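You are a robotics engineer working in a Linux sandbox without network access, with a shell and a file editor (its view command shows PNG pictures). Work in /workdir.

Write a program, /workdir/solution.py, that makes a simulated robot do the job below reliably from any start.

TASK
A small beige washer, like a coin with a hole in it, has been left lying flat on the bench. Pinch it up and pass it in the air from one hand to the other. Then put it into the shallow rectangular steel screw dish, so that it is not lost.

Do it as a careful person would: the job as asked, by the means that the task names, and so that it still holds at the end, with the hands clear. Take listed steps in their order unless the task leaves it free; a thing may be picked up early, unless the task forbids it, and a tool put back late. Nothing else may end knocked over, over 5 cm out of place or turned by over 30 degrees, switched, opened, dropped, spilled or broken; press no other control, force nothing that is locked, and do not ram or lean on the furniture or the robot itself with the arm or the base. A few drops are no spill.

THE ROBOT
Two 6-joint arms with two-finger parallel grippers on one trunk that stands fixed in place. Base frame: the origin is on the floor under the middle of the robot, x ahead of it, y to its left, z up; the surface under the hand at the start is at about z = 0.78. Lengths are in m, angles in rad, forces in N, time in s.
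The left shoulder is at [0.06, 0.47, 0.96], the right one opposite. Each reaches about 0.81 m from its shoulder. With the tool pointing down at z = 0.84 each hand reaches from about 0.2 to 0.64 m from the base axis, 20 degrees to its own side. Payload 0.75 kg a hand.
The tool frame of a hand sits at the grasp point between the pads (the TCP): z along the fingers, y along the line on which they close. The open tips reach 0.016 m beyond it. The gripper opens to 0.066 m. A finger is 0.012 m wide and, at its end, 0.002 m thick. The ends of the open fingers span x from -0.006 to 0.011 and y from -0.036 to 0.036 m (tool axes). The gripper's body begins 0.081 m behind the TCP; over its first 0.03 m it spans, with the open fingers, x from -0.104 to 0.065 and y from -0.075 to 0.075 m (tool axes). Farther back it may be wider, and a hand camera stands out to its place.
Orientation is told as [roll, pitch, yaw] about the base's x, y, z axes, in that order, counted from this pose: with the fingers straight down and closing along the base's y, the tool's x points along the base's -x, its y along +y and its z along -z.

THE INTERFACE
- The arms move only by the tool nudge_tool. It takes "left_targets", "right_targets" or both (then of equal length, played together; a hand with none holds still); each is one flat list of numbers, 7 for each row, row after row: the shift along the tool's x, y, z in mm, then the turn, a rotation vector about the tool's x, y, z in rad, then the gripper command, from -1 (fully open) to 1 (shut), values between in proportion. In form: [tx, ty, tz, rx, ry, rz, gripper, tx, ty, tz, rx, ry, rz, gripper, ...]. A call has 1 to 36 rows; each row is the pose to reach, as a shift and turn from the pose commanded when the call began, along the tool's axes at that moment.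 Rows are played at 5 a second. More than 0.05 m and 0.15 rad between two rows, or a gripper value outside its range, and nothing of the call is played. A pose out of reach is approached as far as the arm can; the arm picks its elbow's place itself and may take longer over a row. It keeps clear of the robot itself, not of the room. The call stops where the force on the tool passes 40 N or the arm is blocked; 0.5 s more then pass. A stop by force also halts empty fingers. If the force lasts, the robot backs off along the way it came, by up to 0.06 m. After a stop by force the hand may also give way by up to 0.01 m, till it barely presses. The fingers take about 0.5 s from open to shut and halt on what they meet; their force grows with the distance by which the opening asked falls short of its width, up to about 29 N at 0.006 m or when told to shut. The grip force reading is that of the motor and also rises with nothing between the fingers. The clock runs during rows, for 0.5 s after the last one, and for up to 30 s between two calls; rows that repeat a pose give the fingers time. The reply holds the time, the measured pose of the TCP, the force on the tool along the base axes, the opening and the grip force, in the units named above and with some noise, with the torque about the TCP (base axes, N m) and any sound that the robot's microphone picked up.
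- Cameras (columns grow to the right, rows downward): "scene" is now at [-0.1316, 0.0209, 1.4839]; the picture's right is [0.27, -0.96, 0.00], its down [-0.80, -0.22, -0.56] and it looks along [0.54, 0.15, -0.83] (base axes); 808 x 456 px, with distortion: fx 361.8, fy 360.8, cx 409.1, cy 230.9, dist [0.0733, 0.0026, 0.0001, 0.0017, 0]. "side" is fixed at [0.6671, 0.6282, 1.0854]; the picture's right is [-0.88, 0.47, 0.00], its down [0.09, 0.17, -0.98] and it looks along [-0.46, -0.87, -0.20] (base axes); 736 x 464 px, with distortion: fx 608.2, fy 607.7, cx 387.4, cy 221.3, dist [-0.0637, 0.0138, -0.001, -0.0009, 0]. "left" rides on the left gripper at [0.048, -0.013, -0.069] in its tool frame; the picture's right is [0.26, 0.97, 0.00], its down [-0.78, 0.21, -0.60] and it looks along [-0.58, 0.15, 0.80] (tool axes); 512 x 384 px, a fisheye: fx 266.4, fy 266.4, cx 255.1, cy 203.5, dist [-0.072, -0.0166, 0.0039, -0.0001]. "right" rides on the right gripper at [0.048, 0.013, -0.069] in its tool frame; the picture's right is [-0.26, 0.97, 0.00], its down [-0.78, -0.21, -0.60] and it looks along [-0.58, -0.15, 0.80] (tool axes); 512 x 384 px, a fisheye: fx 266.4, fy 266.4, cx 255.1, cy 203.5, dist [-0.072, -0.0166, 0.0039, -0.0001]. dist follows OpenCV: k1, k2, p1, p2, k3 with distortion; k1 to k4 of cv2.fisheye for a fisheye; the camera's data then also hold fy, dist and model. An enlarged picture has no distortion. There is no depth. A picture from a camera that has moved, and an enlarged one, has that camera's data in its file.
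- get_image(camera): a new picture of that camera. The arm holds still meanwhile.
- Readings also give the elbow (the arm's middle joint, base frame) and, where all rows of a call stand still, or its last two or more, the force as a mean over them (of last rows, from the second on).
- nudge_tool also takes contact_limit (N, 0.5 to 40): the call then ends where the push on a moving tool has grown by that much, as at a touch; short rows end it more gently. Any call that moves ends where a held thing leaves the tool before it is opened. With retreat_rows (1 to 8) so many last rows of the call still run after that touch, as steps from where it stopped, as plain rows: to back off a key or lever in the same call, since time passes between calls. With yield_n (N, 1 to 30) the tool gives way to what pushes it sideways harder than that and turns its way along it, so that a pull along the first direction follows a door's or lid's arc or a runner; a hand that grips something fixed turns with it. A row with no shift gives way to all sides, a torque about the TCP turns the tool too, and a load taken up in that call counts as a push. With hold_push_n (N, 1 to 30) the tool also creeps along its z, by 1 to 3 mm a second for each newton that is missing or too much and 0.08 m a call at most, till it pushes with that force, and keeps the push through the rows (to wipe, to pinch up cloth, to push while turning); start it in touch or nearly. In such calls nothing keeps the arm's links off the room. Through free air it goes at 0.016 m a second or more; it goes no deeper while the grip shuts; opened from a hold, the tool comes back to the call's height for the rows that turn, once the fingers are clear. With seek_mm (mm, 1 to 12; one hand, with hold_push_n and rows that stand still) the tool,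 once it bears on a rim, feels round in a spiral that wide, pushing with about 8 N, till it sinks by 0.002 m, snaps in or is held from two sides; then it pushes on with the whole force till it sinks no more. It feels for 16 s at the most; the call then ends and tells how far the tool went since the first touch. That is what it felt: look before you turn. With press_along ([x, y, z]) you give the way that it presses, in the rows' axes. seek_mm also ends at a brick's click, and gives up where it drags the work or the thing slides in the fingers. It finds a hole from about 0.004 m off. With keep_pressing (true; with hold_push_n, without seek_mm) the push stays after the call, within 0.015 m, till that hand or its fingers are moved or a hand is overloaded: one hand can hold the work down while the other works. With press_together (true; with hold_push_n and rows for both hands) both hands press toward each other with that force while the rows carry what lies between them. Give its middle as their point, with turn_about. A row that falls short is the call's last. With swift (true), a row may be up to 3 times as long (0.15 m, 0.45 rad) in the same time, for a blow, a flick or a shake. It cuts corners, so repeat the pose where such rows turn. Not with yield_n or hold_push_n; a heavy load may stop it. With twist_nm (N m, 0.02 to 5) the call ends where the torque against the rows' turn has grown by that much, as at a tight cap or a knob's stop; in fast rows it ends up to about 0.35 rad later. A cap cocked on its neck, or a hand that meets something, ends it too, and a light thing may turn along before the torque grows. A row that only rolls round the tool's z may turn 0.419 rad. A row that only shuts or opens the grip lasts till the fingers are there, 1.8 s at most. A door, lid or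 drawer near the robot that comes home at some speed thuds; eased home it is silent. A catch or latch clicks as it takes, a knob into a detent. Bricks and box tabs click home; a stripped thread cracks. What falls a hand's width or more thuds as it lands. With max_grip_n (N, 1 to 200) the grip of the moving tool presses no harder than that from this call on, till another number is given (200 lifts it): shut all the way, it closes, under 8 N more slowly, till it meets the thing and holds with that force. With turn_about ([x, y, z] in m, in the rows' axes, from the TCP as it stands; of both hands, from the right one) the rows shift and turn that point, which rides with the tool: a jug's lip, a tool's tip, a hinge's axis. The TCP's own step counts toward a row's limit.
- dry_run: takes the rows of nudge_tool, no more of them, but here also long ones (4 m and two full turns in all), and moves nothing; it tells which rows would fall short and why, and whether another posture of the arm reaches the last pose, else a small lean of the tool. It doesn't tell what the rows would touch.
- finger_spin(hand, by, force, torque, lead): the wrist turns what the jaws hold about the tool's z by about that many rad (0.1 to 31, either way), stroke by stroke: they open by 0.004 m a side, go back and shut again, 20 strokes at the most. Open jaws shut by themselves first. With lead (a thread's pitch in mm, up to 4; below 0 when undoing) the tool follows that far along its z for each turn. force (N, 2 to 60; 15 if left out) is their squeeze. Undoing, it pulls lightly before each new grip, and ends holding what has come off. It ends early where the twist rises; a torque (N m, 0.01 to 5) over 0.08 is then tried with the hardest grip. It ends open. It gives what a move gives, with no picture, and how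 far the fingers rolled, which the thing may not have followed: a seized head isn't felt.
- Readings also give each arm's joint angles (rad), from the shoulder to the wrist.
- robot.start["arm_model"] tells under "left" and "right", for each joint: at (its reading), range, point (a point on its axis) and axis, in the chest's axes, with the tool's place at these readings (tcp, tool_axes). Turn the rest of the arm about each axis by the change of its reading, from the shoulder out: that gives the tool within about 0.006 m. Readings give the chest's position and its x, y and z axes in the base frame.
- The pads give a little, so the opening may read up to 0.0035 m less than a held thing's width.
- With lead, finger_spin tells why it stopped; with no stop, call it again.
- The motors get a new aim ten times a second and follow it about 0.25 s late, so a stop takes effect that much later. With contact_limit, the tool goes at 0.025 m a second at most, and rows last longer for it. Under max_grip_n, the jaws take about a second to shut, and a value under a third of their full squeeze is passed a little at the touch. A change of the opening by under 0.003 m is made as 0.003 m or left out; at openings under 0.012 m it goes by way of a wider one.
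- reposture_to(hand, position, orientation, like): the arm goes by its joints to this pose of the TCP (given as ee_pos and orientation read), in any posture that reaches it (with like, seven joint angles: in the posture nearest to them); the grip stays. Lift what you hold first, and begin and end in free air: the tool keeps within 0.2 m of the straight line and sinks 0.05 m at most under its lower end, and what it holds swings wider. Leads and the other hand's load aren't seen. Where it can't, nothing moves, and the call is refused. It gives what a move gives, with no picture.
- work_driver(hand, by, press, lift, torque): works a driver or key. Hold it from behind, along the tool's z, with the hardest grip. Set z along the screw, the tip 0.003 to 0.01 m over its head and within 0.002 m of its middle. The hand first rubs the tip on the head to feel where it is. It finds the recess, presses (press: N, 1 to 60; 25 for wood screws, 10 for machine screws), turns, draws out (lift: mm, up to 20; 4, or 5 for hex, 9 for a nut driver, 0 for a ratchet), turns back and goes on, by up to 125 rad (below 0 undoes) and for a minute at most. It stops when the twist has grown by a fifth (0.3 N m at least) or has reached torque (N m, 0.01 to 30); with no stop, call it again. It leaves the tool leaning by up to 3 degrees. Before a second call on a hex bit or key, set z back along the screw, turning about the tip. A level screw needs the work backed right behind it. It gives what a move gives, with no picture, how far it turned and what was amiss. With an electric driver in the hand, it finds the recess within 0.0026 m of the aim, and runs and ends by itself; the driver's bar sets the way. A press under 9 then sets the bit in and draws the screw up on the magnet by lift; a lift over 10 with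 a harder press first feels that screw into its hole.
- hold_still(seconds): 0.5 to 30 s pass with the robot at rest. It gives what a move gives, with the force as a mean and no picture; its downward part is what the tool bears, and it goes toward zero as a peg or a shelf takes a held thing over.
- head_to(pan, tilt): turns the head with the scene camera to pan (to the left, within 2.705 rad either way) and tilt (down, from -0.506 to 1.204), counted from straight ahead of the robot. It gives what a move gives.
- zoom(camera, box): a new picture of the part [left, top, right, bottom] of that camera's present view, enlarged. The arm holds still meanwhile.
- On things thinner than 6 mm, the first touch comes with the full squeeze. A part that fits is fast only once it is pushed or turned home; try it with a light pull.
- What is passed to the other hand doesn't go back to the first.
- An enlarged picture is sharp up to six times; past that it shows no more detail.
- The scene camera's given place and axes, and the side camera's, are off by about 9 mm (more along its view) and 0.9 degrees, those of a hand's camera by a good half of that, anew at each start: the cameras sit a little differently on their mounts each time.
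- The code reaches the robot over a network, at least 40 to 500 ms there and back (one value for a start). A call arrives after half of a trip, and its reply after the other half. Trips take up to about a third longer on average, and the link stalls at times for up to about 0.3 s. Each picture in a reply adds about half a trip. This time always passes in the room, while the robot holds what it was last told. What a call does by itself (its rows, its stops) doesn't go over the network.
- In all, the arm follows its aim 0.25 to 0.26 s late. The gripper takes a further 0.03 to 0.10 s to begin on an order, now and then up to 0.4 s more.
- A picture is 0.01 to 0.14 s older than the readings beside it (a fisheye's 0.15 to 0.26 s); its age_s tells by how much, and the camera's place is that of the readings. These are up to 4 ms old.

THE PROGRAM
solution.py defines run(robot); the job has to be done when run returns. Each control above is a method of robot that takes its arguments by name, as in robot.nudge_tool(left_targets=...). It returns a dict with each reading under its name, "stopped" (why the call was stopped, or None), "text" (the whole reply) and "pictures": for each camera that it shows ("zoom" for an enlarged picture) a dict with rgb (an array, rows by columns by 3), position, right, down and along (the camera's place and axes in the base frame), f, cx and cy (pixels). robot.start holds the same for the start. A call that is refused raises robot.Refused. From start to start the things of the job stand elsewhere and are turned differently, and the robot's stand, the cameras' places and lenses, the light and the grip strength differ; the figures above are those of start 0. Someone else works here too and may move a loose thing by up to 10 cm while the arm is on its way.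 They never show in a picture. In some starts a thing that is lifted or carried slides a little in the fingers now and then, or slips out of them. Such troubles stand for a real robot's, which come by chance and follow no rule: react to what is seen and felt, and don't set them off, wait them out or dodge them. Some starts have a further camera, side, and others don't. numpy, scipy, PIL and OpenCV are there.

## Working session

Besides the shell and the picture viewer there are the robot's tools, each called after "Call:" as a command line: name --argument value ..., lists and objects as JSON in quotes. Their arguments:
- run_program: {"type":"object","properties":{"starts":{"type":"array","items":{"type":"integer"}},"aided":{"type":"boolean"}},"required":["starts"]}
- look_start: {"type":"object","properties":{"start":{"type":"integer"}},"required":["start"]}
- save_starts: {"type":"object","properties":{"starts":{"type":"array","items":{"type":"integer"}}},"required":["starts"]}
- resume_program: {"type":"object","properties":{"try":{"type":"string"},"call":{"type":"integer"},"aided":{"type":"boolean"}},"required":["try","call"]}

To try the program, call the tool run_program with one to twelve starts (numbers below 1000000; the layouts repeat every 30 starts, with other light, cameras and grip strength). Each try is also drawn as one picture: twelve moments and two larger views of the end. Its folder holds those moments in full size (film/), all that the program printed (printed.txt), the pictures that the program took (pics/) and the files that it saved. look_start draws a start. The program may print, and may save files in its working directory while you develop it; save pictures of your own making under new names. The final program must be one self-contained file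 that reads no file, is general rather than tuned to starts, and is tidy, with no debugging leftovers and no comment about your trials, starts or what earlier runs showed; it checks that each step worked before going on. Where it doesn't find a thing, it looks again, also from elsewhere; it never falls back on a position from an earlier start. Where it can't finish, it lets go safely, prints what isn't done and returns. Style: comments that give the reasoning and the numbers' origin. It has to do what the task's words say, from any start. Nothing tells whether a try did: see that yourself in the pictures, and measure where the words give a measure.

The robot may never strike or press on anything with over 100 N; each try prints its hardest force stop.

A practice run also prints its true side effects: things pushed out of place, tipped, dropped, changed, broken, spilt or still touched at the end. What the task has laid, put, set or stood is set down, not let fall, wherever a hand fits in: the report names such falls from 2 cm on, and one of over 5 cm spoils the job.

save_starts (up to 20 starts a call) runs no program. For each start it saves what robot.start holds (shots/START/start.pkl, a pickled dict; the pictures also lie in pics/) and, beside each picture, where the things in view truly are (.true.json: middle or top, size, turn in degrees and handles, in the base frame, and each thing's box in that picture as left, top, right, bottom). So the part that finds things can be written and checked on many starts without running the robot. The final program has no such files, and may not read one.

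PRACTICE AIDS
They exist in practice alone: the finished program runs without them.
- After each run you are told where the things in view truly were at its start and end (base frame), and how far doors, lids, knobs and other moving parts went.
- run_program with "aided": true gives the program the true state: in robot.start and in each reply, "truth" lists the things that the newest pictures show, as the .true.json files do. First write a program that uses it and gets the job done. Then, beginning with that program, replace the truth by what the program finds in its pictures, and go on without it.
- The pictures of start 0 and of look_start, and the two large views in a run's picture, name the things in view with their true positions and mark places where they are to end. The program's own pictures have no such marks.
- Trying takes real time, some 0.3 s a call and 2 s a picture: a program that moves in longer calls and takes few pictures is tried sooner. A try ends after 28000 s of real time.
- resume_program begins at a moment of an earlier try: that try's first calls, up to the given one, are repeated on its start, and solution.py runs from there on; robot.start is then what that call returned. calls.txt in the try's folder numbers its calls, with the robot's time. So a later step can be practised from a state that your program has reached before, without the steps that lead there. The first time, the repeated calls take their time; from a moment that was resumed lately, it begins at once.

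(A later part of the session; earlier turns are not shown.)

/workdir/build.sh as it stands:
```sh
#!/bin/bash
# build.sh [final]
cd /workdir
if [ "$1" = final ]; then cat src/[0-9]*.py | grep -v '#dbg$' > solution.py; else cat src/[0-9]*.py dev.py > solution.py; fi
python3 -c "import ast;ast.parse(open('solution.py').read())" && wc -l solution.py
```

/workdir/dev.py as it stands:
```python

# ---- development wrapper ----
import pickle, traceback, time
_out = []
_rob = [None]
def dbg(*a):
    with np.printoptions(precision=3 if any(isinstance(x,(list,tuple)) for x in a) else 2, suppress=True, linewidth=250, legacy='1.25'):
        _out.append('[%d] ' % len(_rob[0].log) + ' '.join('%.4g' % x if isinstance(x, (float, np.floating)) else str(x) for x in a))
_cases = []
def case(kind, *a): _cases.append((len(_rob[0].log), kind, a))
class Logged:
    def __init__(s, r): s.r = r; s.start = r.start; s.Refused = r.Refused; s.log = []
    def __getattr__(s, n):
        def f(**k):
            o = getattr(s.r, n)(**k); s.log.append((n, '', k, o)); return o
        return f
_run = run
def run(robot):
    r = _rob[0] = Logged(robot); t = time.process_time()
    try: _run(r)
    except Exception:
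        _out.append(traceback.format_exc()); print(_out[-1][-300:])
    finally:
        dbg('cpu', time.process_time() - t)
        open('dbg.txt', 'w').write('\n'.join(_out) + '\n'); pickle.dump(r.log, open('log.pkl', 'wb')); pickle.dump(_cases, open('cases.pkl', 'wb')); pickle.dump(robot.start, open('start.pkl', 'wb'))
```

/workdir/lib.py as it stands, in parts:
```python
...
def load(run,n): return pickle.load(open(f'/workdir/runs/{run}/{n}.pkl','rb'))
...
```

View /workdir/sheet.png

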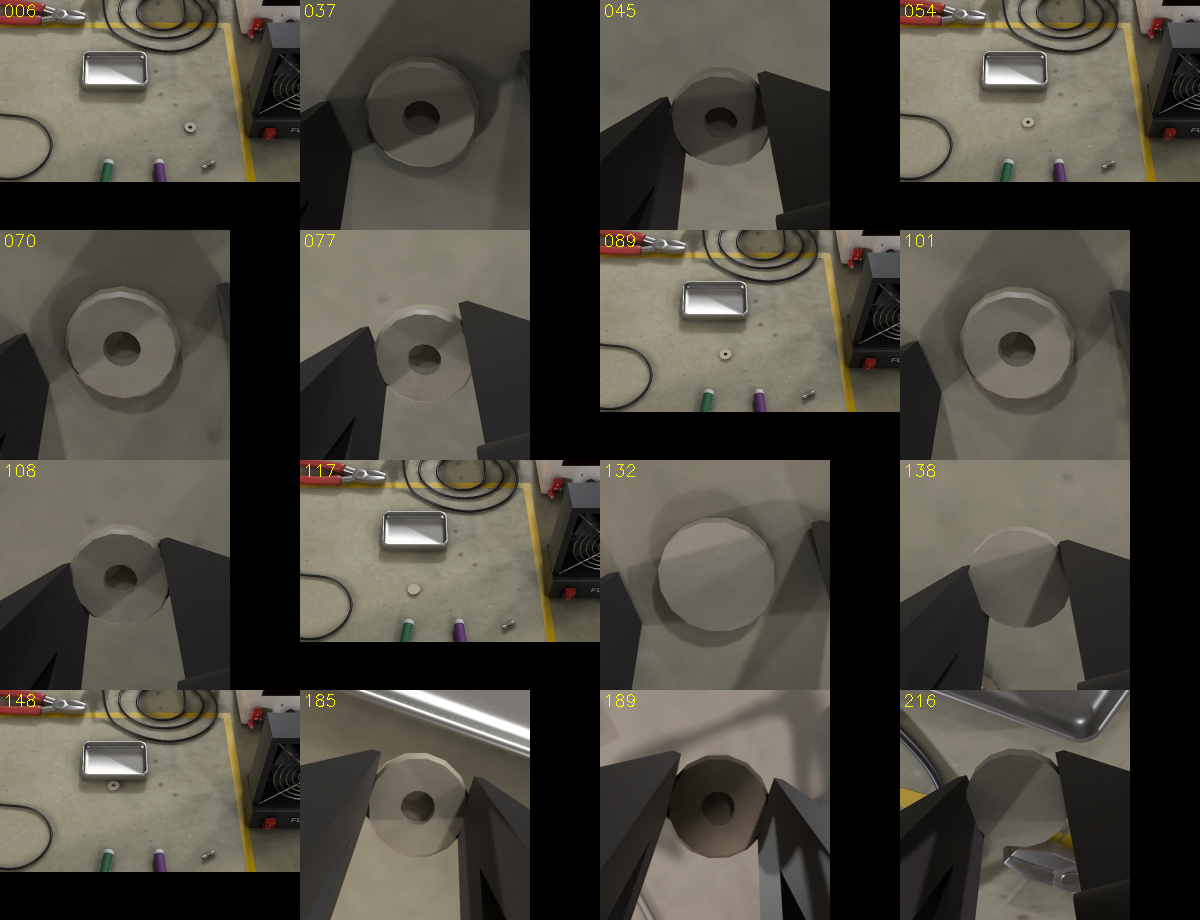

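```bash
cd /workdir && cat > solution.py <<'EOF'
def run(robot):
    s = robot.start
    print({k: s[k] for k in ("clock", "right_ee_pos", "right_orientation", "right_opening", "right_gripper_force", "stopped") if k in s})
    print(s.get("text", "")[-500:])
    robot.hold_still(seconds=3)
EOF
```

```text
(no output)
```

Call:
resume_program --try "044_start151" --call 89

```text
start 151: the program ran to its end; ended at 173 s after 1 calls; force stops 0; side effects: floor washer was dropped, not set down; picture: runs/045_start151/film.png
truly, at the start (base frame, m): washer middle [0.385, -0.109, 0.781], turned -84.0 degrees; screw dish top [0.49, 0.0, 0.783], turned -90.0 degrees; fan rotor middle [0.397, -0.26, 0.885], turned to -0.0 degrees (shut 0.0, open 360.0); fume fan middle [0.4, -0.26, 0.867], turned -90.0 degrees; black test lead middle [0.349, 0.189, 0.789]; fume fan switch middle [0.359, -0.215, 0.802], turned to -12.0 degrees (shut -12.0, open 12.0); fume fan plug middle [0.44, -0.403, 0.88], turned -180.0 degrees; battery middle [0.3, 0.012, 0.787], turned -10.0 degrees; battery middle [0.3, -0.062, 0.787], turned 5.0 degrees; fume fan cord middle [0.429, -0.37, 0.802]; scorched fuse middle [0.321, -0.13, 0.783], turned -60.0 degrees; screw dish middle [0.49, 0.0, 0.787], turned -90.0 degrees; voltage dial middle [0.556, -0.278, 0.813], turned to 0.0 degrees (shut 0.0, open 270.0); bench power supply switch middle [0.564, -0.224, 0.814], turned to -12.0 degrees (shut -12.0, open 12.0); red test lead middle [0.317, 0.319, 0.793]; black test probe middle [0.511, 0.26, 0.785], turned -148.0 degrees
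truly, at the end (base frame, m): washer middle [0.381, 0.002, 0.781], turned -19.0 degrees; screw dish top [0.49, 0.0, 0.783], turned -90.0 degrees; battery middle [0.3, 0.012, 0.787], turned -10.0 degrees; battery middle [0.3, -0.062, 0.787], turned 5.0 degrees; screw dish middle [0.49, 0.0, 0.787], turned -90.0 degrees; scorched fuse middle [0.321, -0.13, 0.783], turned -60.0 degrees; black test lead middle [0.349, 0.189, 0.789]; fan rotor middle [0.397, -0.26, 0.885], turned to -0.0 degrees (shut 0.0, open 360.0); fume fan switch middle [0.359, -0.215, 0.802], turned to -12.0 degrees (shut -12.0, open 12.0); black meter plug middle [0.338, 0.358, 0.812], turned -84.0 degrees; fume fan middle [0.4, -0.26, 0.867], turned -90.0 degrees; red meter plug middle [0.351, 0.359, 0.812], turned -84.0 degrees; red test lead middle [0.317, 0.319, 0.793]; multimeter dial middle [0.381, 0.388, 0.81], turned to 0.0 degrees (shut 0.0, open 324.0); soldering iron cord middle [0.623, -0.081, 0.785]; pliers middle [0.607, 0.135, 0.788], turned -98.0 degrees
truly, parts that move: fan rotor turns from 0 (shut) to 360 (open) degrees: -0 at the start, -0 to -0 on the way, -0 at the end; fume fan switch turns from -12 (shut) to 12 (open) degrees: -12 at the start, -12 to -12 on the way, -12 at the end; voltage dial turns from 0 (shut) to 270 (open) degrees: 0 at the start, 0 to 0 on the way, 0 at the end; bench power supply switch turns from -12 (shut) to 12 (open) degrees: -12 at the start, -12 to -12 on the way, -12 at the end; multimeter dial turns from 0 (shut) to 324 (open) degrees: 0 at the start, 0 to 0 on the way, 0 at the end
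{'clock': 168.9, 'right_ee_pos': [0.3731, 0.0069, 0.9859], 'right_orientation': [0.459, -0.148, 0.117], 'right_opening': 0.0, 'right_gripper_force': 25.8, 'stopped': 'stopped in row 35 (right hand): the held thing left the tool; the commanded pose is now the measured one'}
.9]
right_torque: [0.27, -0.08, -0.14]
right_opening: 0.0
right_gripper_force: 25.8
right_joint angles: [0.915, 0.473, 0.0, 1.222, 0.255, 1.03, 0.677]
right_elbow: [0.1762, -0.32, 1.2002]
right joints allow a turn about the tool's z of: [2.269, -3.665]
chest position: [-0.0001, -0.0, 0.96]
chest axes: [[1.0, 0.0, 0.0], [0.0, 1.0, 0.0], [0.0, 0.0, 1.0]]
head pan, tilt: [0.0, 0.948]
heard: thud
stopped in row 35 (right hand): the held thing left the tool; the commanded pose is now the measured one
```

Call:
resume_program --try "044_start151" --call 116

```text
start 151: the program ran to its end; ended at 230 s after 1 calls; force stops 0; side effects: floor washer on the floor; floor washer was dropped, not set down; picture: runs/046_start151/film.png
truly, at the start (base frame, m): washer middle [0.385, -0.109, 0.781], turned -84.0 degrees; screw dish top [0.49, 0.0, 0.783], turned -90.0 degrees; fan rotor middle [0.397, -0.26, 0.885], turned to -0.0 degrees (shut 0.0, open 360.0); fume fan middle [0.4, -0.26, 0.867], turned -90.0 degrees; black test lead middle [0.349, 0.189, 0.789]; fume fan switch middle [0.359, -0.215, 0.802], turned to -12.0 degrees (shut -12.0, open 12.0); fume fan plug middle [0.44, -0.403, 0.88], turned -180.0 degrees; battery middle [0.3, 0.012, 0.787], turned -10.0 degrees; battery middle [0.3, -0.062, 0.787], turned 5.0 degrees; fume fan cord middle [0.429, -0.37, 0.802]; scorched fuse middle [0.321, -0.13, 0.783], turned -60.0 degrees; screw dish middle [0.49,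 0.0, 0.787], turned -90.0 degrees; voltage dial middle [0.556, -0.278, 0.813], turned to 0.0 degrees (shut 0.0, open 270.0); bench power supply switch middle [0.564, -0.224, 0.814], turned to -12.0 degrees (shut -12.0, open 12.0); red test lead middle [0.317, 0.319, 0.793]; black test probe middle [0.511, 0.26, 0.785], turned -148.0 degrees
truly, at the end (base frame, m): washer middle [0.242, -0.305, 0.001], turned 14.0 degrees; screw dish top [0.49, 0.0, 0.783], turned -90.0 degrees; battery middle [0.3, 0.012, 0.787], turned -10.0 degrees; battery middle [0.3, -0.062, 0.787], turned 5.0 degrees; screw dish middle [0.49, 0.0, 0.787], turned -90.0 degrees; scorched fuse middle [0.321, -0.13, 0.783], turned -60.0 degrees; fume fan switch middle [0.359, -0.215, 0.802], turned to -12.0 degrees (shut -12.0, open 12.0); black test lead middle [0.349, 0.189, 0.789]; fume fan middle [0.4, -0.26, 0.867], turned -90.0 degrees; fan rotor middle [0.397, -0.26, 0.885], turned to -0.0 degrees (shut 0.0, open 360.0); soldering iron cord middle [0.623, -0.081, 0.785]; pliers middle [0.607, 0.135, 0.788], turned -98.0 degrees; black test probe middle [0.511, 0.26, 0.785], turned -148.0 degrees; black meter plug middle [0.338, 0.358, 0.812], turned -84.0 degrees; red meter plug middle [0.351, 0.359, 0.812], turned -84.0 degrees; red test lead middle [0.317, 0.319, 0.793]
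truly, parts that move: fan rotor turns from 0 (shut) to 360 (open) degrees: -0 at the start, -0 to -0 on the way, -0 at the end; fume fan switch turns from -12 (shut) to 12 (open) degrees: -12 at the start, -12 to -12 on the way, -12 at the end; voltage dial turns from 0 (shut) to 270 (open) degrees: 0 at the start, 0 to 0 on the way, 0 at the end; bench power supply switch turns from -12 (shut) to 12 (open) degrees: -12 at the start, -12 to -12 on the way, -12 at the end; multimeter dial turns from 0 (shut) to 324 (open) degrees: 0 at the start, 0 to 0 on the way, 0 at the end
{'clock': 226.8, 'right_ee_pos': [0.3776, -0.012, 0.8531], 'right_orientation': [-0.414, 0.37, -2.555], 'right_opening': 0.0, 'right_gripper_force': 25.8, 'stopped': None}
2611]
right_ee_pos: [0.3776, -0.012, 0.8531]
right_orientation: [-0.414, 0.37, -2.555]
right_wrist_force: [-3.0, -4.1, 4.9]
right_torque: [-0.2, 0.15, 0.12]
right_opening: 0.0
right_gripper_force: 25.8
right_joint angles: [0.857, 0.572, 0.0, 1.545, 0.534, 0.628, 2.96]
right_elbow: [0.1992, -0.309, 1.1802]
right joints allow a turn about the tool's z of: [0.0, -5.934]
chest position: [-0.0001, -0.0, 0.96]
chest axes: [[1.0, 0.0, 0.0], [0.0, 1.0, 0.0], [0.0, 0.0, 1.0]]
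head pan, tilt: [0.0, 0.948]
```

```bash
cd /workdir && cp final_v10.py solution.py
```

```text
(no output)
```

```bash
cd /workdir && md5sum solution.py final_v10.py && ls runs | tail -4 && cat > stub.py <<'EOF'
def run(robot):
    s = robot.start
    print({k: s[k] for k in ("clock", "right_ee_pos", "right_orientation", "right_opening", "stopped") if k in s}, "thud" in s.get("text", ""))
    robot.hold_still(seconds=3)
EOF
cp stub.py solution.py
```

```text
496ca8135f1549ca69d8612004e96786  solution.py
496ca8135f1549ca69d8612004e96786  final_v10.py
044_start157
044_start158
045_start151
046_start151
```

Call:
resume_program --try "044_start151" --call 37

```text
start 151: the program ran to its end; ended at 68 s after 1 calls; force stops 0; side effects: floor washer was dropped, not set down; picture: runs/047_start151/film.png
truly, at the start (base frame, m): washer middle [0.385, -0.109, 0.781], turned -84.0 degrees; screw dish top [0.49, 0.0, 0.783], turned -90.0 degrees; fan rotor middle [0.397, -0.26, 0.885], turned to -0.0 degrees (shut 0.0, open 360.0); fume fan middle [0.4, -0.26, 0.867], turned -90.0 degrees; black test lead middle [0.349, 0.189, 0.789]; fume fan switch middle [0.359, -0.215, 0.802], turned to -12.0 degrees (shut -12.0, open 12.0); fume fan plug middle [0.44, -0.403, 0.88], turned -180.0 degrees; battery middle [0.3, 0.012, 0.787], turned -10.0 degrees; battery middle [0.3, -0.062, 0.787], turned 5.0 degrees; fume fan cord middle [0.429, -0.37, 0.802]; scorched fuse middle [0.321, -0.13, 0.783], turned -60.0 degrees; screw dish middle [0.49, 0.0, 0.787], turned -90.0 degrees; voltage dial middle [0.556, -0.278, 0.813], turned to 0.0 degrees (shut 0.0, open 270.0); bench power supply switch middle [0.564, -0.224, 0.814], turned to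 -12.0 degrees (shut -12.0, open 12.0); red test lead middle [0.317, 0.319, 0.793]; black test probe middle [0.511, 0.26, 0.785], turned -148.0 degrees
truly, at the end (base frame, m): washer middle [0.394, -0.019, 0.781], turned -153.0 degrees; screw dish top [0.49, 0.0, 0.783], turned -90.0 degrees; battery middle [0.3, 0.012, 0.787], turned -10.0 degrees; battery middle [0.3, -0.062, 0.787], turned 5.0 degrees; screw dish middle [0.49, 0.0, 0.787], turned -90.0 degrees; scorched fuse middle [0.321, -0.13, 0.783], turned -60.0 degrees; fan rotor middle [0.397, -0.26, 0.885], turned to -0.0 degrees (shut 0.0, open 360.0); fume fan switch middle [0.359, -0.215, 0.802], turned to -12.0 degrees (shut -12.0, open 12.0); black test lead middle [0.349, 0.189, 0.789]; fume fan middle [0.4, -0.26, 0.867], turned -90.0 degrees; soldering iron cord middle [0.623, -0.081, 0.785]; black meter plug middle [0.338, 0.358, 0.812], turned -84.0 degrees; red meter plug middle [0.351, 0.359, 0.812], turned -84.0 degrees; pliers middle [0.607, 0.135, 0.788], turned -98.0 degrees; red test lead middle [0.317, 0.319, 0.793]; multimeter dial middle [0.381, 0.388, 0.81], turned to 0.0 degrees (shut 0.0, open 324.0)
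truly, parts that move: fan rotor turns from 0 (shut) to 360 (open) degrees: -0 at the start, -0 to -0 on the way, -0 at the end; fume fan switch turns from -12 (shut) to 12 (open) degrees: -12 at the start, -12 to -12 on the way, -12 at the end; voltage dial turns from 0 (shut) to 270 (open) degrees: 0 at the start, 0 to 0 on the way, 0 at the end; bench power supply switch turns from -12 (shut) to 12 (open) degrees: -12 at the start, -12 to -12 on the way, -12 at the end; multimeter dial turns from 0 (shut) to 324 (open) degrees: 0 at the start, 0 to 0 on the way, 0 at the end
{'clock': 64.6, 'right_ee_pos': [0.3831, -0.0073, 0.9668], 'right_orientation': [-0.273, 0.62, -2.211], 'right_opening': 0.0, 'stopped': 'stopped in row 36 (right hand): the held thing left the tool; the commanded pose is now the measured one'} True
```

Call:
resume_program --try "044_start151" --call 64

```text
start 151: the program ran to its end; ended at 124 s after 1 calls; force stops 0; side effects: floor washer on the floor; picture: runs/048_start151/film.png
truly, at the start (base frame, m): washer middle [0.385, -0.109, 0.781], turned -84.0 degrees; screw dish top [0.49, 0.0, 0.783], turned -90.0 degrees; fan rotor middle [0.397, -0.26, 0.885], turned to -0.0 degrees (shut 0.0, open 360.0); fume fan middle [0.4, -0.26, 0.867], turned -90.0 degrees; black test lead middle [0.349, 0.189, 0.789]; fume fan switch middle [0.359, -0.215, 0.802], turned to -12.0 degrees (shut -12.0, open 12.0); fume fan plug middle [0.44, -0.403, 0.88], turned -180.0 degrees; battery middle [0.3, 0.012, 0.787], turned -10.0 degrees; battery middle [0.3, -0.062, 0.787], turned 5.0 degrees; fume fan cord middle [0.429, -0.37, 0.802]; scorched fuse middle [0.321, -0.13, 0.783], turned -60.0 degrees; screw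 dish middle [0.49, 0.0, 0.787], turned -90.0 degrees; voltage dial middle [0.556, -0.278, 0.813], turned to 0.0 degrees (shut 0.0, open 270.0); bench power supply switch middle [0.564, -0.224, 0.814], turned to -12.0 degrees (shut -12.0, open 12.0); red test lead middle [0.317, 0.319, 0.793]; black test probe middle [0.511, 0.26, 0.785], turned -148.0 degrees
truly, at the end (base frame, m): washer middle [0.343, -0.425, 0.009], turned -54.0 degrees; screw dish top [0.49, 0.0, 0.783], turned -90.0 degrees; battery middle [0.3, 0.012, 0.787], turned -10.0 degrees; battery middle [0.3, -0.062, 0.787], turned 5.0 degrees; screw dish middle [0.49, 0.0, 0.787], turned -90.0 degrees; scorched fuse middle [0.321, -0.13, 0.783], turned -60.0 degrees; black test lead middle [0.349, 0.189, 0.789]; fan rotor middle [0.397, -0.26, 0.885], turned to -0.0 degrees (shut 0.0, open 360.0); fume fan switch middle [0.359, -0.215, 0.802], turned to -12.0 degrees (shut -12.0, open 12.0); fume fan middle [0.4, -0.26, 0.867], turned -90.0 degrees; black meter plug middle [0.338, 0.358, 0.812], turned -84.0 degrees; soldering iron cord middle [0.623, -0.081, 0.785]; red meter plug middle [0.351, 0.359, 0.812], turned -84.0 degrees; pliers middle [0.607, 0.135, 0.788], turned -98.0 degrees; red test lead middle [0.317, 0.319, 0.793]; bench power supply switch middle [0.564, -0.224, 0.814], turned to -12.0 degrees (shut -12.0, open 12.0)
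truly, parts that move: fan rotor turns from 0 (shut) to 360 (open) degrees: -0 at the start, -0 to -0 on the way, -0 at the end; fume fan switch turns from -12 (shut) to 12 (open) degrees: -12 at the start, -12 to -12 on the way, -12 at the end; voltage dial turns from 0 (shut) to 270 (open) degrees: 0 at the start, 0 to 0 on the way, 0 at the end; bench power supply switch turns from -12 (shut) to 12 (open) degrees: -12 at the start, -12 to -12 on the way, -12 at the end; multimeter dial turns from 0 (shut) to 324 (open) degrees: 0 at the start, 0 to 0 on the way, 0 at the end
{'clock': 120.5, 'right_ee_pos': [0.3736, 0.0051, 0.9825], 'right_orientation': [0.504, -0.058, -0.066], 'right_opening': 0.0, 'stopped': None} False
```

```bash
cd /workdir && cp final_v10.py solution.py && md5sum solution.py
```

```text
496ca8135f1549ca69d8612004e96786  solution.py
```

```bash
cd /workdir && cp stub.py solution.py; cat runs/048_start151/calls.txt | tail -5; ls runs/048_start151 runs/048_start151/pics | head -30
```

```text
61 106.5 s nudge_tool
62 106.6 s zoom
63 111.7 s nudge_tool
64 120.5 s nudge_tool
65 124.0 s hold_still
runs/048_start151:
calls.txt
film
film.png
printed.txt
solution.pyls: cannot access 'runs/048_start151/pics': No such file or directory
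```

Call:
resume_program --try "044_start151" --call 87

```text
start 151: the program ran to its end; ended at 166 s after 1 calls; force stops 0; side effects: floor washer on the floor; picture: runs/049_start151/film.png
truly, at the start (base frame, m): washer middle [0.385, -0.109, 0.781], turned -84.0 degrees; screw dish top [0.49, 0.0, 0.783], turned -90.0 degrees; fan rotor middle [0.397, -0.26, 0.885], turned to -0.0 degrees (shut 0.0, open 360.0); fume fan middle [0.4, -0.26, 0.867], turned -90.0 degrees; black test lead middle [0.349, 0.189, 0.789]; fume fan switch middle [0.359, -0.215, 0.802], turned to -12.0 degrees (shut -12.0, open 12.0); fume fan plug middle [0.44, -0.403, 0.88], turned -180.0 degrees; battery middle [0.3, 0.012, 0.787], turned -10.0 degrees; battery middle [0.3, -0.062, 0.787], turned 5.0 degrees; fume fan cord middle [0.429, -0.37, 0.802]; scorched fuse middle [0.321, -0.13, 0.783], turned -60.0 degrees; screw dish middle [0.49, 0.0, 0.787], turned -90.0 degrees; voltage dial middle [0.556, -0.278, 0.813], turned to 0.0 degrees (shut 0.0, open 270.0); bench power supply switch middle [0.564, -0.224, 0.814], turned to -12.0 degrees (shut -12.0, open 12.0); red test lead middle [0.317, 0.319, 0.793]; black test probe middle [0.511, 0.26, 0.785], turned -148.0 degrees
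truly, at the end (base frame, m): screw dish top [0.49, 0.0, 0.783], turned -90.0 degrees; battery middle [0.3, 0.012, 0.787], turned -10.0 degrees; battery middle [0.3, -0.062, 0.787], turned 5.0 degrees; screw dish middle [0.49, 0.0, 0.787], turned -90.0 degrees; scorched fuse middle [0.321, -0.13, 0.783], turned -60.0 degrees; fume fan switch middle [0.359, -0.215, 0.802], turned to -12.0 degrees (shut -12.0, open 12.0); black test lead middle [0.349, 0.189, 0.789]; fume fan middle [0.4, -0.26, 0.867], turned -90.0 degrees; fan rotor middle [0.397, -0.26, 0.885], turned to -0.0 degrees (shut 0.0, open 360.0); soldering iron cord middle [0.623, -0.081, 0.785]; pliers middle [0.607, 0.135, 0.788], turned -98.0 degrees; black meter plug middle [0.338, 0.358, 0.812], turned -84.0 degrees; black test probe middle [0.511, 0.26, 0.785], turned -148.0 degrees; red meter plug middle [0.351, 0.359, 0.812], turned -84.0 degrees; red test lead middle [0.317, 0.319, 0.793]; multimeter dial middle [0.381, 0.388, 0.81], turned to 0.0 degrees (shut 0.0, open 324.0)
truly, parts that move: fan rotor turns from 0 (shut) to 360 (open) degrees: -0 at the start, -0 to -0 on the way, -0 at the end; fume fan switch turns from -12 (shut) to 12 (open) degrees: -12 at the start, -12 to -12 on the way, -12 at the end; voltage dial turns from 0 (shut) to 270 (open) degrees: 0 at the start, 0 to 0 on the way, 0 at the end; bench power supply switch turns from -12 (shut) to 12 (open) degrees: -12 at the start, -12 to -12 on the way, -12 at the end; multimeter dial turns from 0 (shut) to 324 (open) degrees: 0 at the start, 0 to 0 on the way, 0 at the end
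{'clock': 162.5, 'right_ee_pos': [0.3833, -0.0104, 0.8448], 'right_orientation': [0.014, 0.108, 3.133], 'right_opening': 0.0, 'stopped': None} False
```

```bash
cd /workdir && cp final_v10.py solution.py && md5sum solution.py
```

```text
496ca8135f1549ca69d8612004e96786  solution.py
```

```bash
cd /workdir && cat > t_loss.py <<'EOF'
import pickle,glob,re,numpy as np
np.set_printoptions(precision=1,suppress=True,linewidth=200)
rows=[]
for d in sorted(glob.glob('runs/0*')):
    if int(d[5:8])<19: continue
    try: L=pickle.load(open(d+'/log.pkl','rb')); T=open(d+'/dbg.txt').read().split('\n')
    except Exception: continue
    last=None
    for ln in T:
        m=re.match(r'\[(\d+)\] +(\w+)',ln)
        if not m: continue
        n,k=int(m[1]),m[2]
        if k=='lifted' or k=='taken': last=(k,n,None)
        if k=='held' and 'None' not in ln[:25] and last:
            v=[np.array(a.split(','),float) for a in re.findall(r'array\(\[([^\]]*)\]\)',ln)[:3]]
            if last[2] is not None: rows.append(('slide',d[5:],last[0],n,v[0]-last[2][0],v[1]-last[2][1],v[0]))
            last=(last[0],last[1],v)
        if k=='STOP' and 'left the tool' in ln and last:
            o=L[n-1][3]; h='left' if 'left hand' in ln else 'right'
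            rows.append(('loss',d[5:],last[0],round(o['clock']-L[last[1]-1][3]['clock'],1),round(o[h+'_ee_pos'][2]-0.796,3),h,None if last[2] is None else last[2][0],'thud' in o['text']))
S=[r for r in rows if r[0]=='slide']
print(len(S),'carries; |shift| percentiles',np.percentile([np.linalg.norm(r[4]) for r in S],[50,75,90,95,100]))
for r in sorted(S,key=lambda r:-np.linalg.norm(r[4]))[:14]: print(*r[1:])
for r in rows:
    if r[0]=='loss': print(*r[1:])
EOF
python3 t_loss.py
```

```text
193 carries; |shift| percentiles [0.2 0.4 1.3 2.3 4.1]
019_start40 lifted 41 [ 3.6  0.  -2. ] [ 5.7  0.3 -2.8] [ 6.4  0.2 -4.5]
043_start145 taken 55 [-2.3 -0.2  2.3] [-5.8 -1.1  0.3] [-1.7 -0.2 -5.4]
029_start22 taken 105 [-0.5  0.1  3. ] [-0.2  0.  -0. ] [-0.9  0.  -4.6]
019_start35 lifted 38 [-2.9  0.1  0.4] [-2.8 -1.5  0.3] [-3.5  0.1 -2.8]
028_start5 lifted 39 [-2.6  0.1  0.3] [1.7 2.7 0.4] [-3.9  0.1 -3.4]
020_start10 taken 61 [ 0.1 -0.2  2.5] [-7.6 -0.3  0.5] [-0.1 -0.2 -4.9]
029_start21 taken 118 [1.1 0.  2.2] [ 0.4 -0.1 -0. ] [ 4.6  0.1 -6.2]
022_start8 lifted 94 [-1.6 -0.1  1.8] [ 0.4 -0.9 -0.1] [ 1.4  0.  -1.2]
028_start27 lifted 55 [ 1.2 -0.  -2. ] [ 0.8 -2.5  0.3] [-4.2  0.1 -3.3]
027_start19 taken 213 [-1.4  0.   1.9] [-1.2  0.6 -0. ] [-1.1  0.1 -6.7]
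028_start5 lifted 136 [ 2.3  0.1 -0.3] [ 1.3 -0.6 -0.1] [ 1.1  0.1 -3.6]
019_start49 lifted 36 [2.1 0.1 0.4] [-0.5 -0.2 -0.1] [ 0.1  0.1 -3.1]
019_start36 lifted 37 [2.2 0.1 0.1] [ 0.4  0.4 -0. ] [ 1.3  0.  -3.3]
021_start25 taken 85 [-1.7 -0.1  1. ] [ 0.1 -1.  -0. ] [-1.2 -0.  -6.5]
019_start44 lifted 5.4 0.115 right [-1.4  0.2 -4.2] True
021_start10 lifted 15.2 0.181 right [ 1.7  0.1 -1.9] True
021_start25 lifted 7.8 0.07 right [ 3.8  0.1 -2.5] False
022_start8 lifted 7.4 0.154 right [ 0.3  0.  -2.4] True
022_start8 lifted 20.8 0.199 right [ 2.  0. -2.] True
023_start8 lifted 13.1 0.196 right [ 0.9  0.  -2.1] False
023_start8 lifted 19.8 0.292 right [ 0.2  0.1 -2.1] True
027_start5 lifted 6.2 0.063 left [-0.1  0.  -3.9] False
028_start15 lifted 11.7 0.169 left [ 1.5 -0.  -2.7] True
031_start103 lifted 11.9 0.191 left [-3.8 -0.  -3.5] True
031_start103 lifted 5.9 0.101 right [-1.2  0.1 -2.9] False
031_start103 lifted 16.1 0.099 right [-1.4  0.1 -2.5] False
031_start104 lifted 8.4 0.148 right [ 0.9  0.1 -3. ] True
032_start15 lifted 56.3 0.015 left [-2.7 -0.1 -2.6] False
032_start15 lifted 10.0 0.108 right [-1.2 -0.  -1.1] True
032_start15 lifted 392.3 0.055 right [-1.2 -0.  -1.1] False
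032_start16 lifted 6.9 0.05 right [ 2.2  0.1 -2.7] False
032_start16 lifted 6.2 0.107 left [-3.4 -0.  -3.4] True
033_start15 lifted 46.3 0.052 left [ 2.1 -0.  -1.9] False
033_start15 lifted 10.3 0.107 left [-1.2 -0.  -2.9] True
034_start25 lifted 12.8 0.216 left [-0.3 -0.1 -2.8] True
035_start16 lifted 7.1 0.083 right [ 2.8  0.1 -3. ] False
035_start16 lifted 10.0 0.077 right [ 2.3  0.2 -3.1] False
035_start16 lifted 16.2 0.218 right [ 3.7  0.2 -3.3] True
035_start16 lifted 6.6 0.11 left [-0.1  0.  -2.5] True
```

```bash
cd /workdir && ./build.sh
```

```text
1614 solution.py
```

Call:
run_program --starts '[151]'

```text
start 151: the program ran to its end; ended at 138 s after 77 calls; force stops 0; side effects: none; picture: runs/050_start151/film.png
truly, at the start (base frame, m): washer middle [0.385, -0.109, 0.781], turned -84.0 degrees; screw dish top [0.49, 0.0, 0.783], turned -90.0 degrees; fan rotor middle [0.397, -0.26, 0.885], turned to -0.0 degrees (shut 0.0, open 360.0); fume fan middle [0.4, -0.26, 0.867], turned -90.0 degrees; black test lead middle [0.349, 0.189, 0.789]; fume fan switch middle [0.359, -0.215, 0.802], turned to -12.0 degrees (shut -12.0, open 12.0); fume fan plug middle [0.44, -0.403, 0.88], turned -180.0 degrees; battery middle [0.3, 0.012, 0.787], turned -10.0 degrees; battery middle [0.3, -0.062, 0.787], turned 5.0 degrees; fume fan cord middle [0.429, -0.37, 0.802]; scorched fuse middle [0.321, -0.13, 0.783], turned -60.0 degrees; screw dish middle [0.49, 0.0, 0.787], turned -90.0 degrees; voltage dial middle [0.556, -0.278, 0.813], turned to 0.0 degrees (shut 0.0, open 270.0); bench power supply switch middle [0.564, -0.224, 0.814], turned to -12.0 degrees (shut -12.0, open 12.0); red test lead middle [0.317, 0.319, 0.793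]; black test probe middle [0.511, 0.26, 0.785], turned -148.0 degrees
truly, at the end (base frame, m): washer middle [0.504, -0.001, 0.785], turned -172.0 degrees; screw dish top [0.49, 0.0, 0.783], turned -90.0 degrees; fan rotor middle [0.397, -0.26, 0.885], turned to -0.0 degrees (shut 0.0, open 360.0); black meter plug middle [0.338, 0.358, 0.812], turned -84.0 degrees; fume fan plug middle [0.44, -0.403, 0.88], turned -180.0 degrees; fume fan middle [0.4, -0.26, 0.867], turned -90.0 degrees; red meter plug middle [0.351, 0.359, 0.812], turned -84.0 degrees; red test lead middle [0.317, 0.319, 0.793]; fume fan switch middle [0.359, -0.215, 0.802], turned to -12.0 degrees (shut -12.0, open 12.0); multimeter dial middle [0.381, 0.388, 0.81], turned to 0.0 degrees (shut 0.0, open 324.0); red test probe middle [0.391, 0.435, 0.81], turned -91.0 degrees; black test lead middle [0.349, 0.189, 0.789]; multimeter middle [0.386, 0.389, 0.794], turned -84.0 degrees; fume fan cord middle [0.429, -0.37, 0.802]; scorched fuse middle [0.321, -0.13, 0.783], turned -60.0 degrees; fork terminal middle [0.46, 0.292, 0.785], turned -90.0 degrees
truly, parts that move: fan rotor turns from 0 (shut) to 360 (open) degrees: -0 at the start, -0 to -0 on the way, -0 at the end; fume fan switch turns from -12 (shut) to 12 (open) degrees: -12 at the start, -12 to -12 on the way, -12 at the end; voltage dial turns from 0 (shut) to 270 (open) degrees: 0 at the start, 0 to 0 on the way, 0 at the end; bench power supply switch turns from -12 (shut) to 12 (open) degrees: -12 at the start, -12 to -12 on the way, -12 at the end; multimeter dial turns from 0 (shut) to 324 (open) degrees: 0 at the start, 0 to 0 on the way, 0 at the end; soldering station switch turns from -12 (shut) to 12 (open) degrees: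 -12 at the start, -12 to -12 on the way, -12 at the end
The washer was passed from hand to hand and lies in the dish.
```

```bash
cd /workdir && cp final_v10.py solution.py; grep -E "SETBACK|plans|landed|lifted|held|taken|mount|way_down" runs/050_start151/dbg.txt | sed 's/array//g' | cut -c1-200 | head -50
```

```text
[5] plans [(7.361036758234751, 'left', ([105.,  25.])), (1.2948458463927723, 'right', ([60.,  5.]))]
[8]  mount left (([ 3.861,  5.582, -1.857]), ([ -2.38 , -17.361,  98.949]))
[10]  mount left (([ 3.107,  4.585, -2.41 ]), ([ -2.324, -17.218,  99.325]))
[14]  mount right (([ 6.368,  2.719, -0.096]), ([ -6.807, -15.584,  97.003]))
[16]  mount right (([ 6.585,  3.12 , -0.525]), ([ -6.85 , -15.7  ,  97.492]))
[28] landed miss [-1.45 -0.32  0.91] roll 0.607 z 0.7801 lean 5
[33] lifted 0.0162
[34]    held (([-2.234,  0.179, -3.697]), ([  5.743,   0.488, -57.005]), ([-0.897,  0.179, -0.08 ])) (70, 97)
[34]   way_down right 7 [0.85 0.58 1.51 0.54 0.68 2.89] [0.38 0.   0.85] 31.26
[38]    held (([-2.499,  0.19 , -3.646]), ([  6.072,   0.253, -56.973]), ([-0.265,  0.011,  0.05 ])) (64, 101)
[53] taken 0.0162 0.0162
[54]    held (([-1.485,  0.087, -6.846]), ([  0.055,  -0.369, -57.295]), ([-0.234,  0.087, -0.632])) (0, 52)
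[57]   way_down left 7 [0.97 0.88 0.69 0.   1.57 1.72] [0.38 0.   0.89] 0
[59]    held (([-1.537,  0.075, -6.481]), ([ -0.328,  -0.613, -57.292]), ([-0.051, -0.012,  0.365])) (0, 58)
[62]    held (([-1.535,  0.084, -6.531]), ([ -0.248,  -0.871, -57.289]), ([ 0.002,  0.009, -0.05 ])) (0, 51)
```

```bash
cd /workdir && md5sum solution.py final_v10.py
```

```text
496ca8135f1549ca69d8612004e96786  solution.py
496ca8135f1549ca69d8612004e96786  final_v10.py
```

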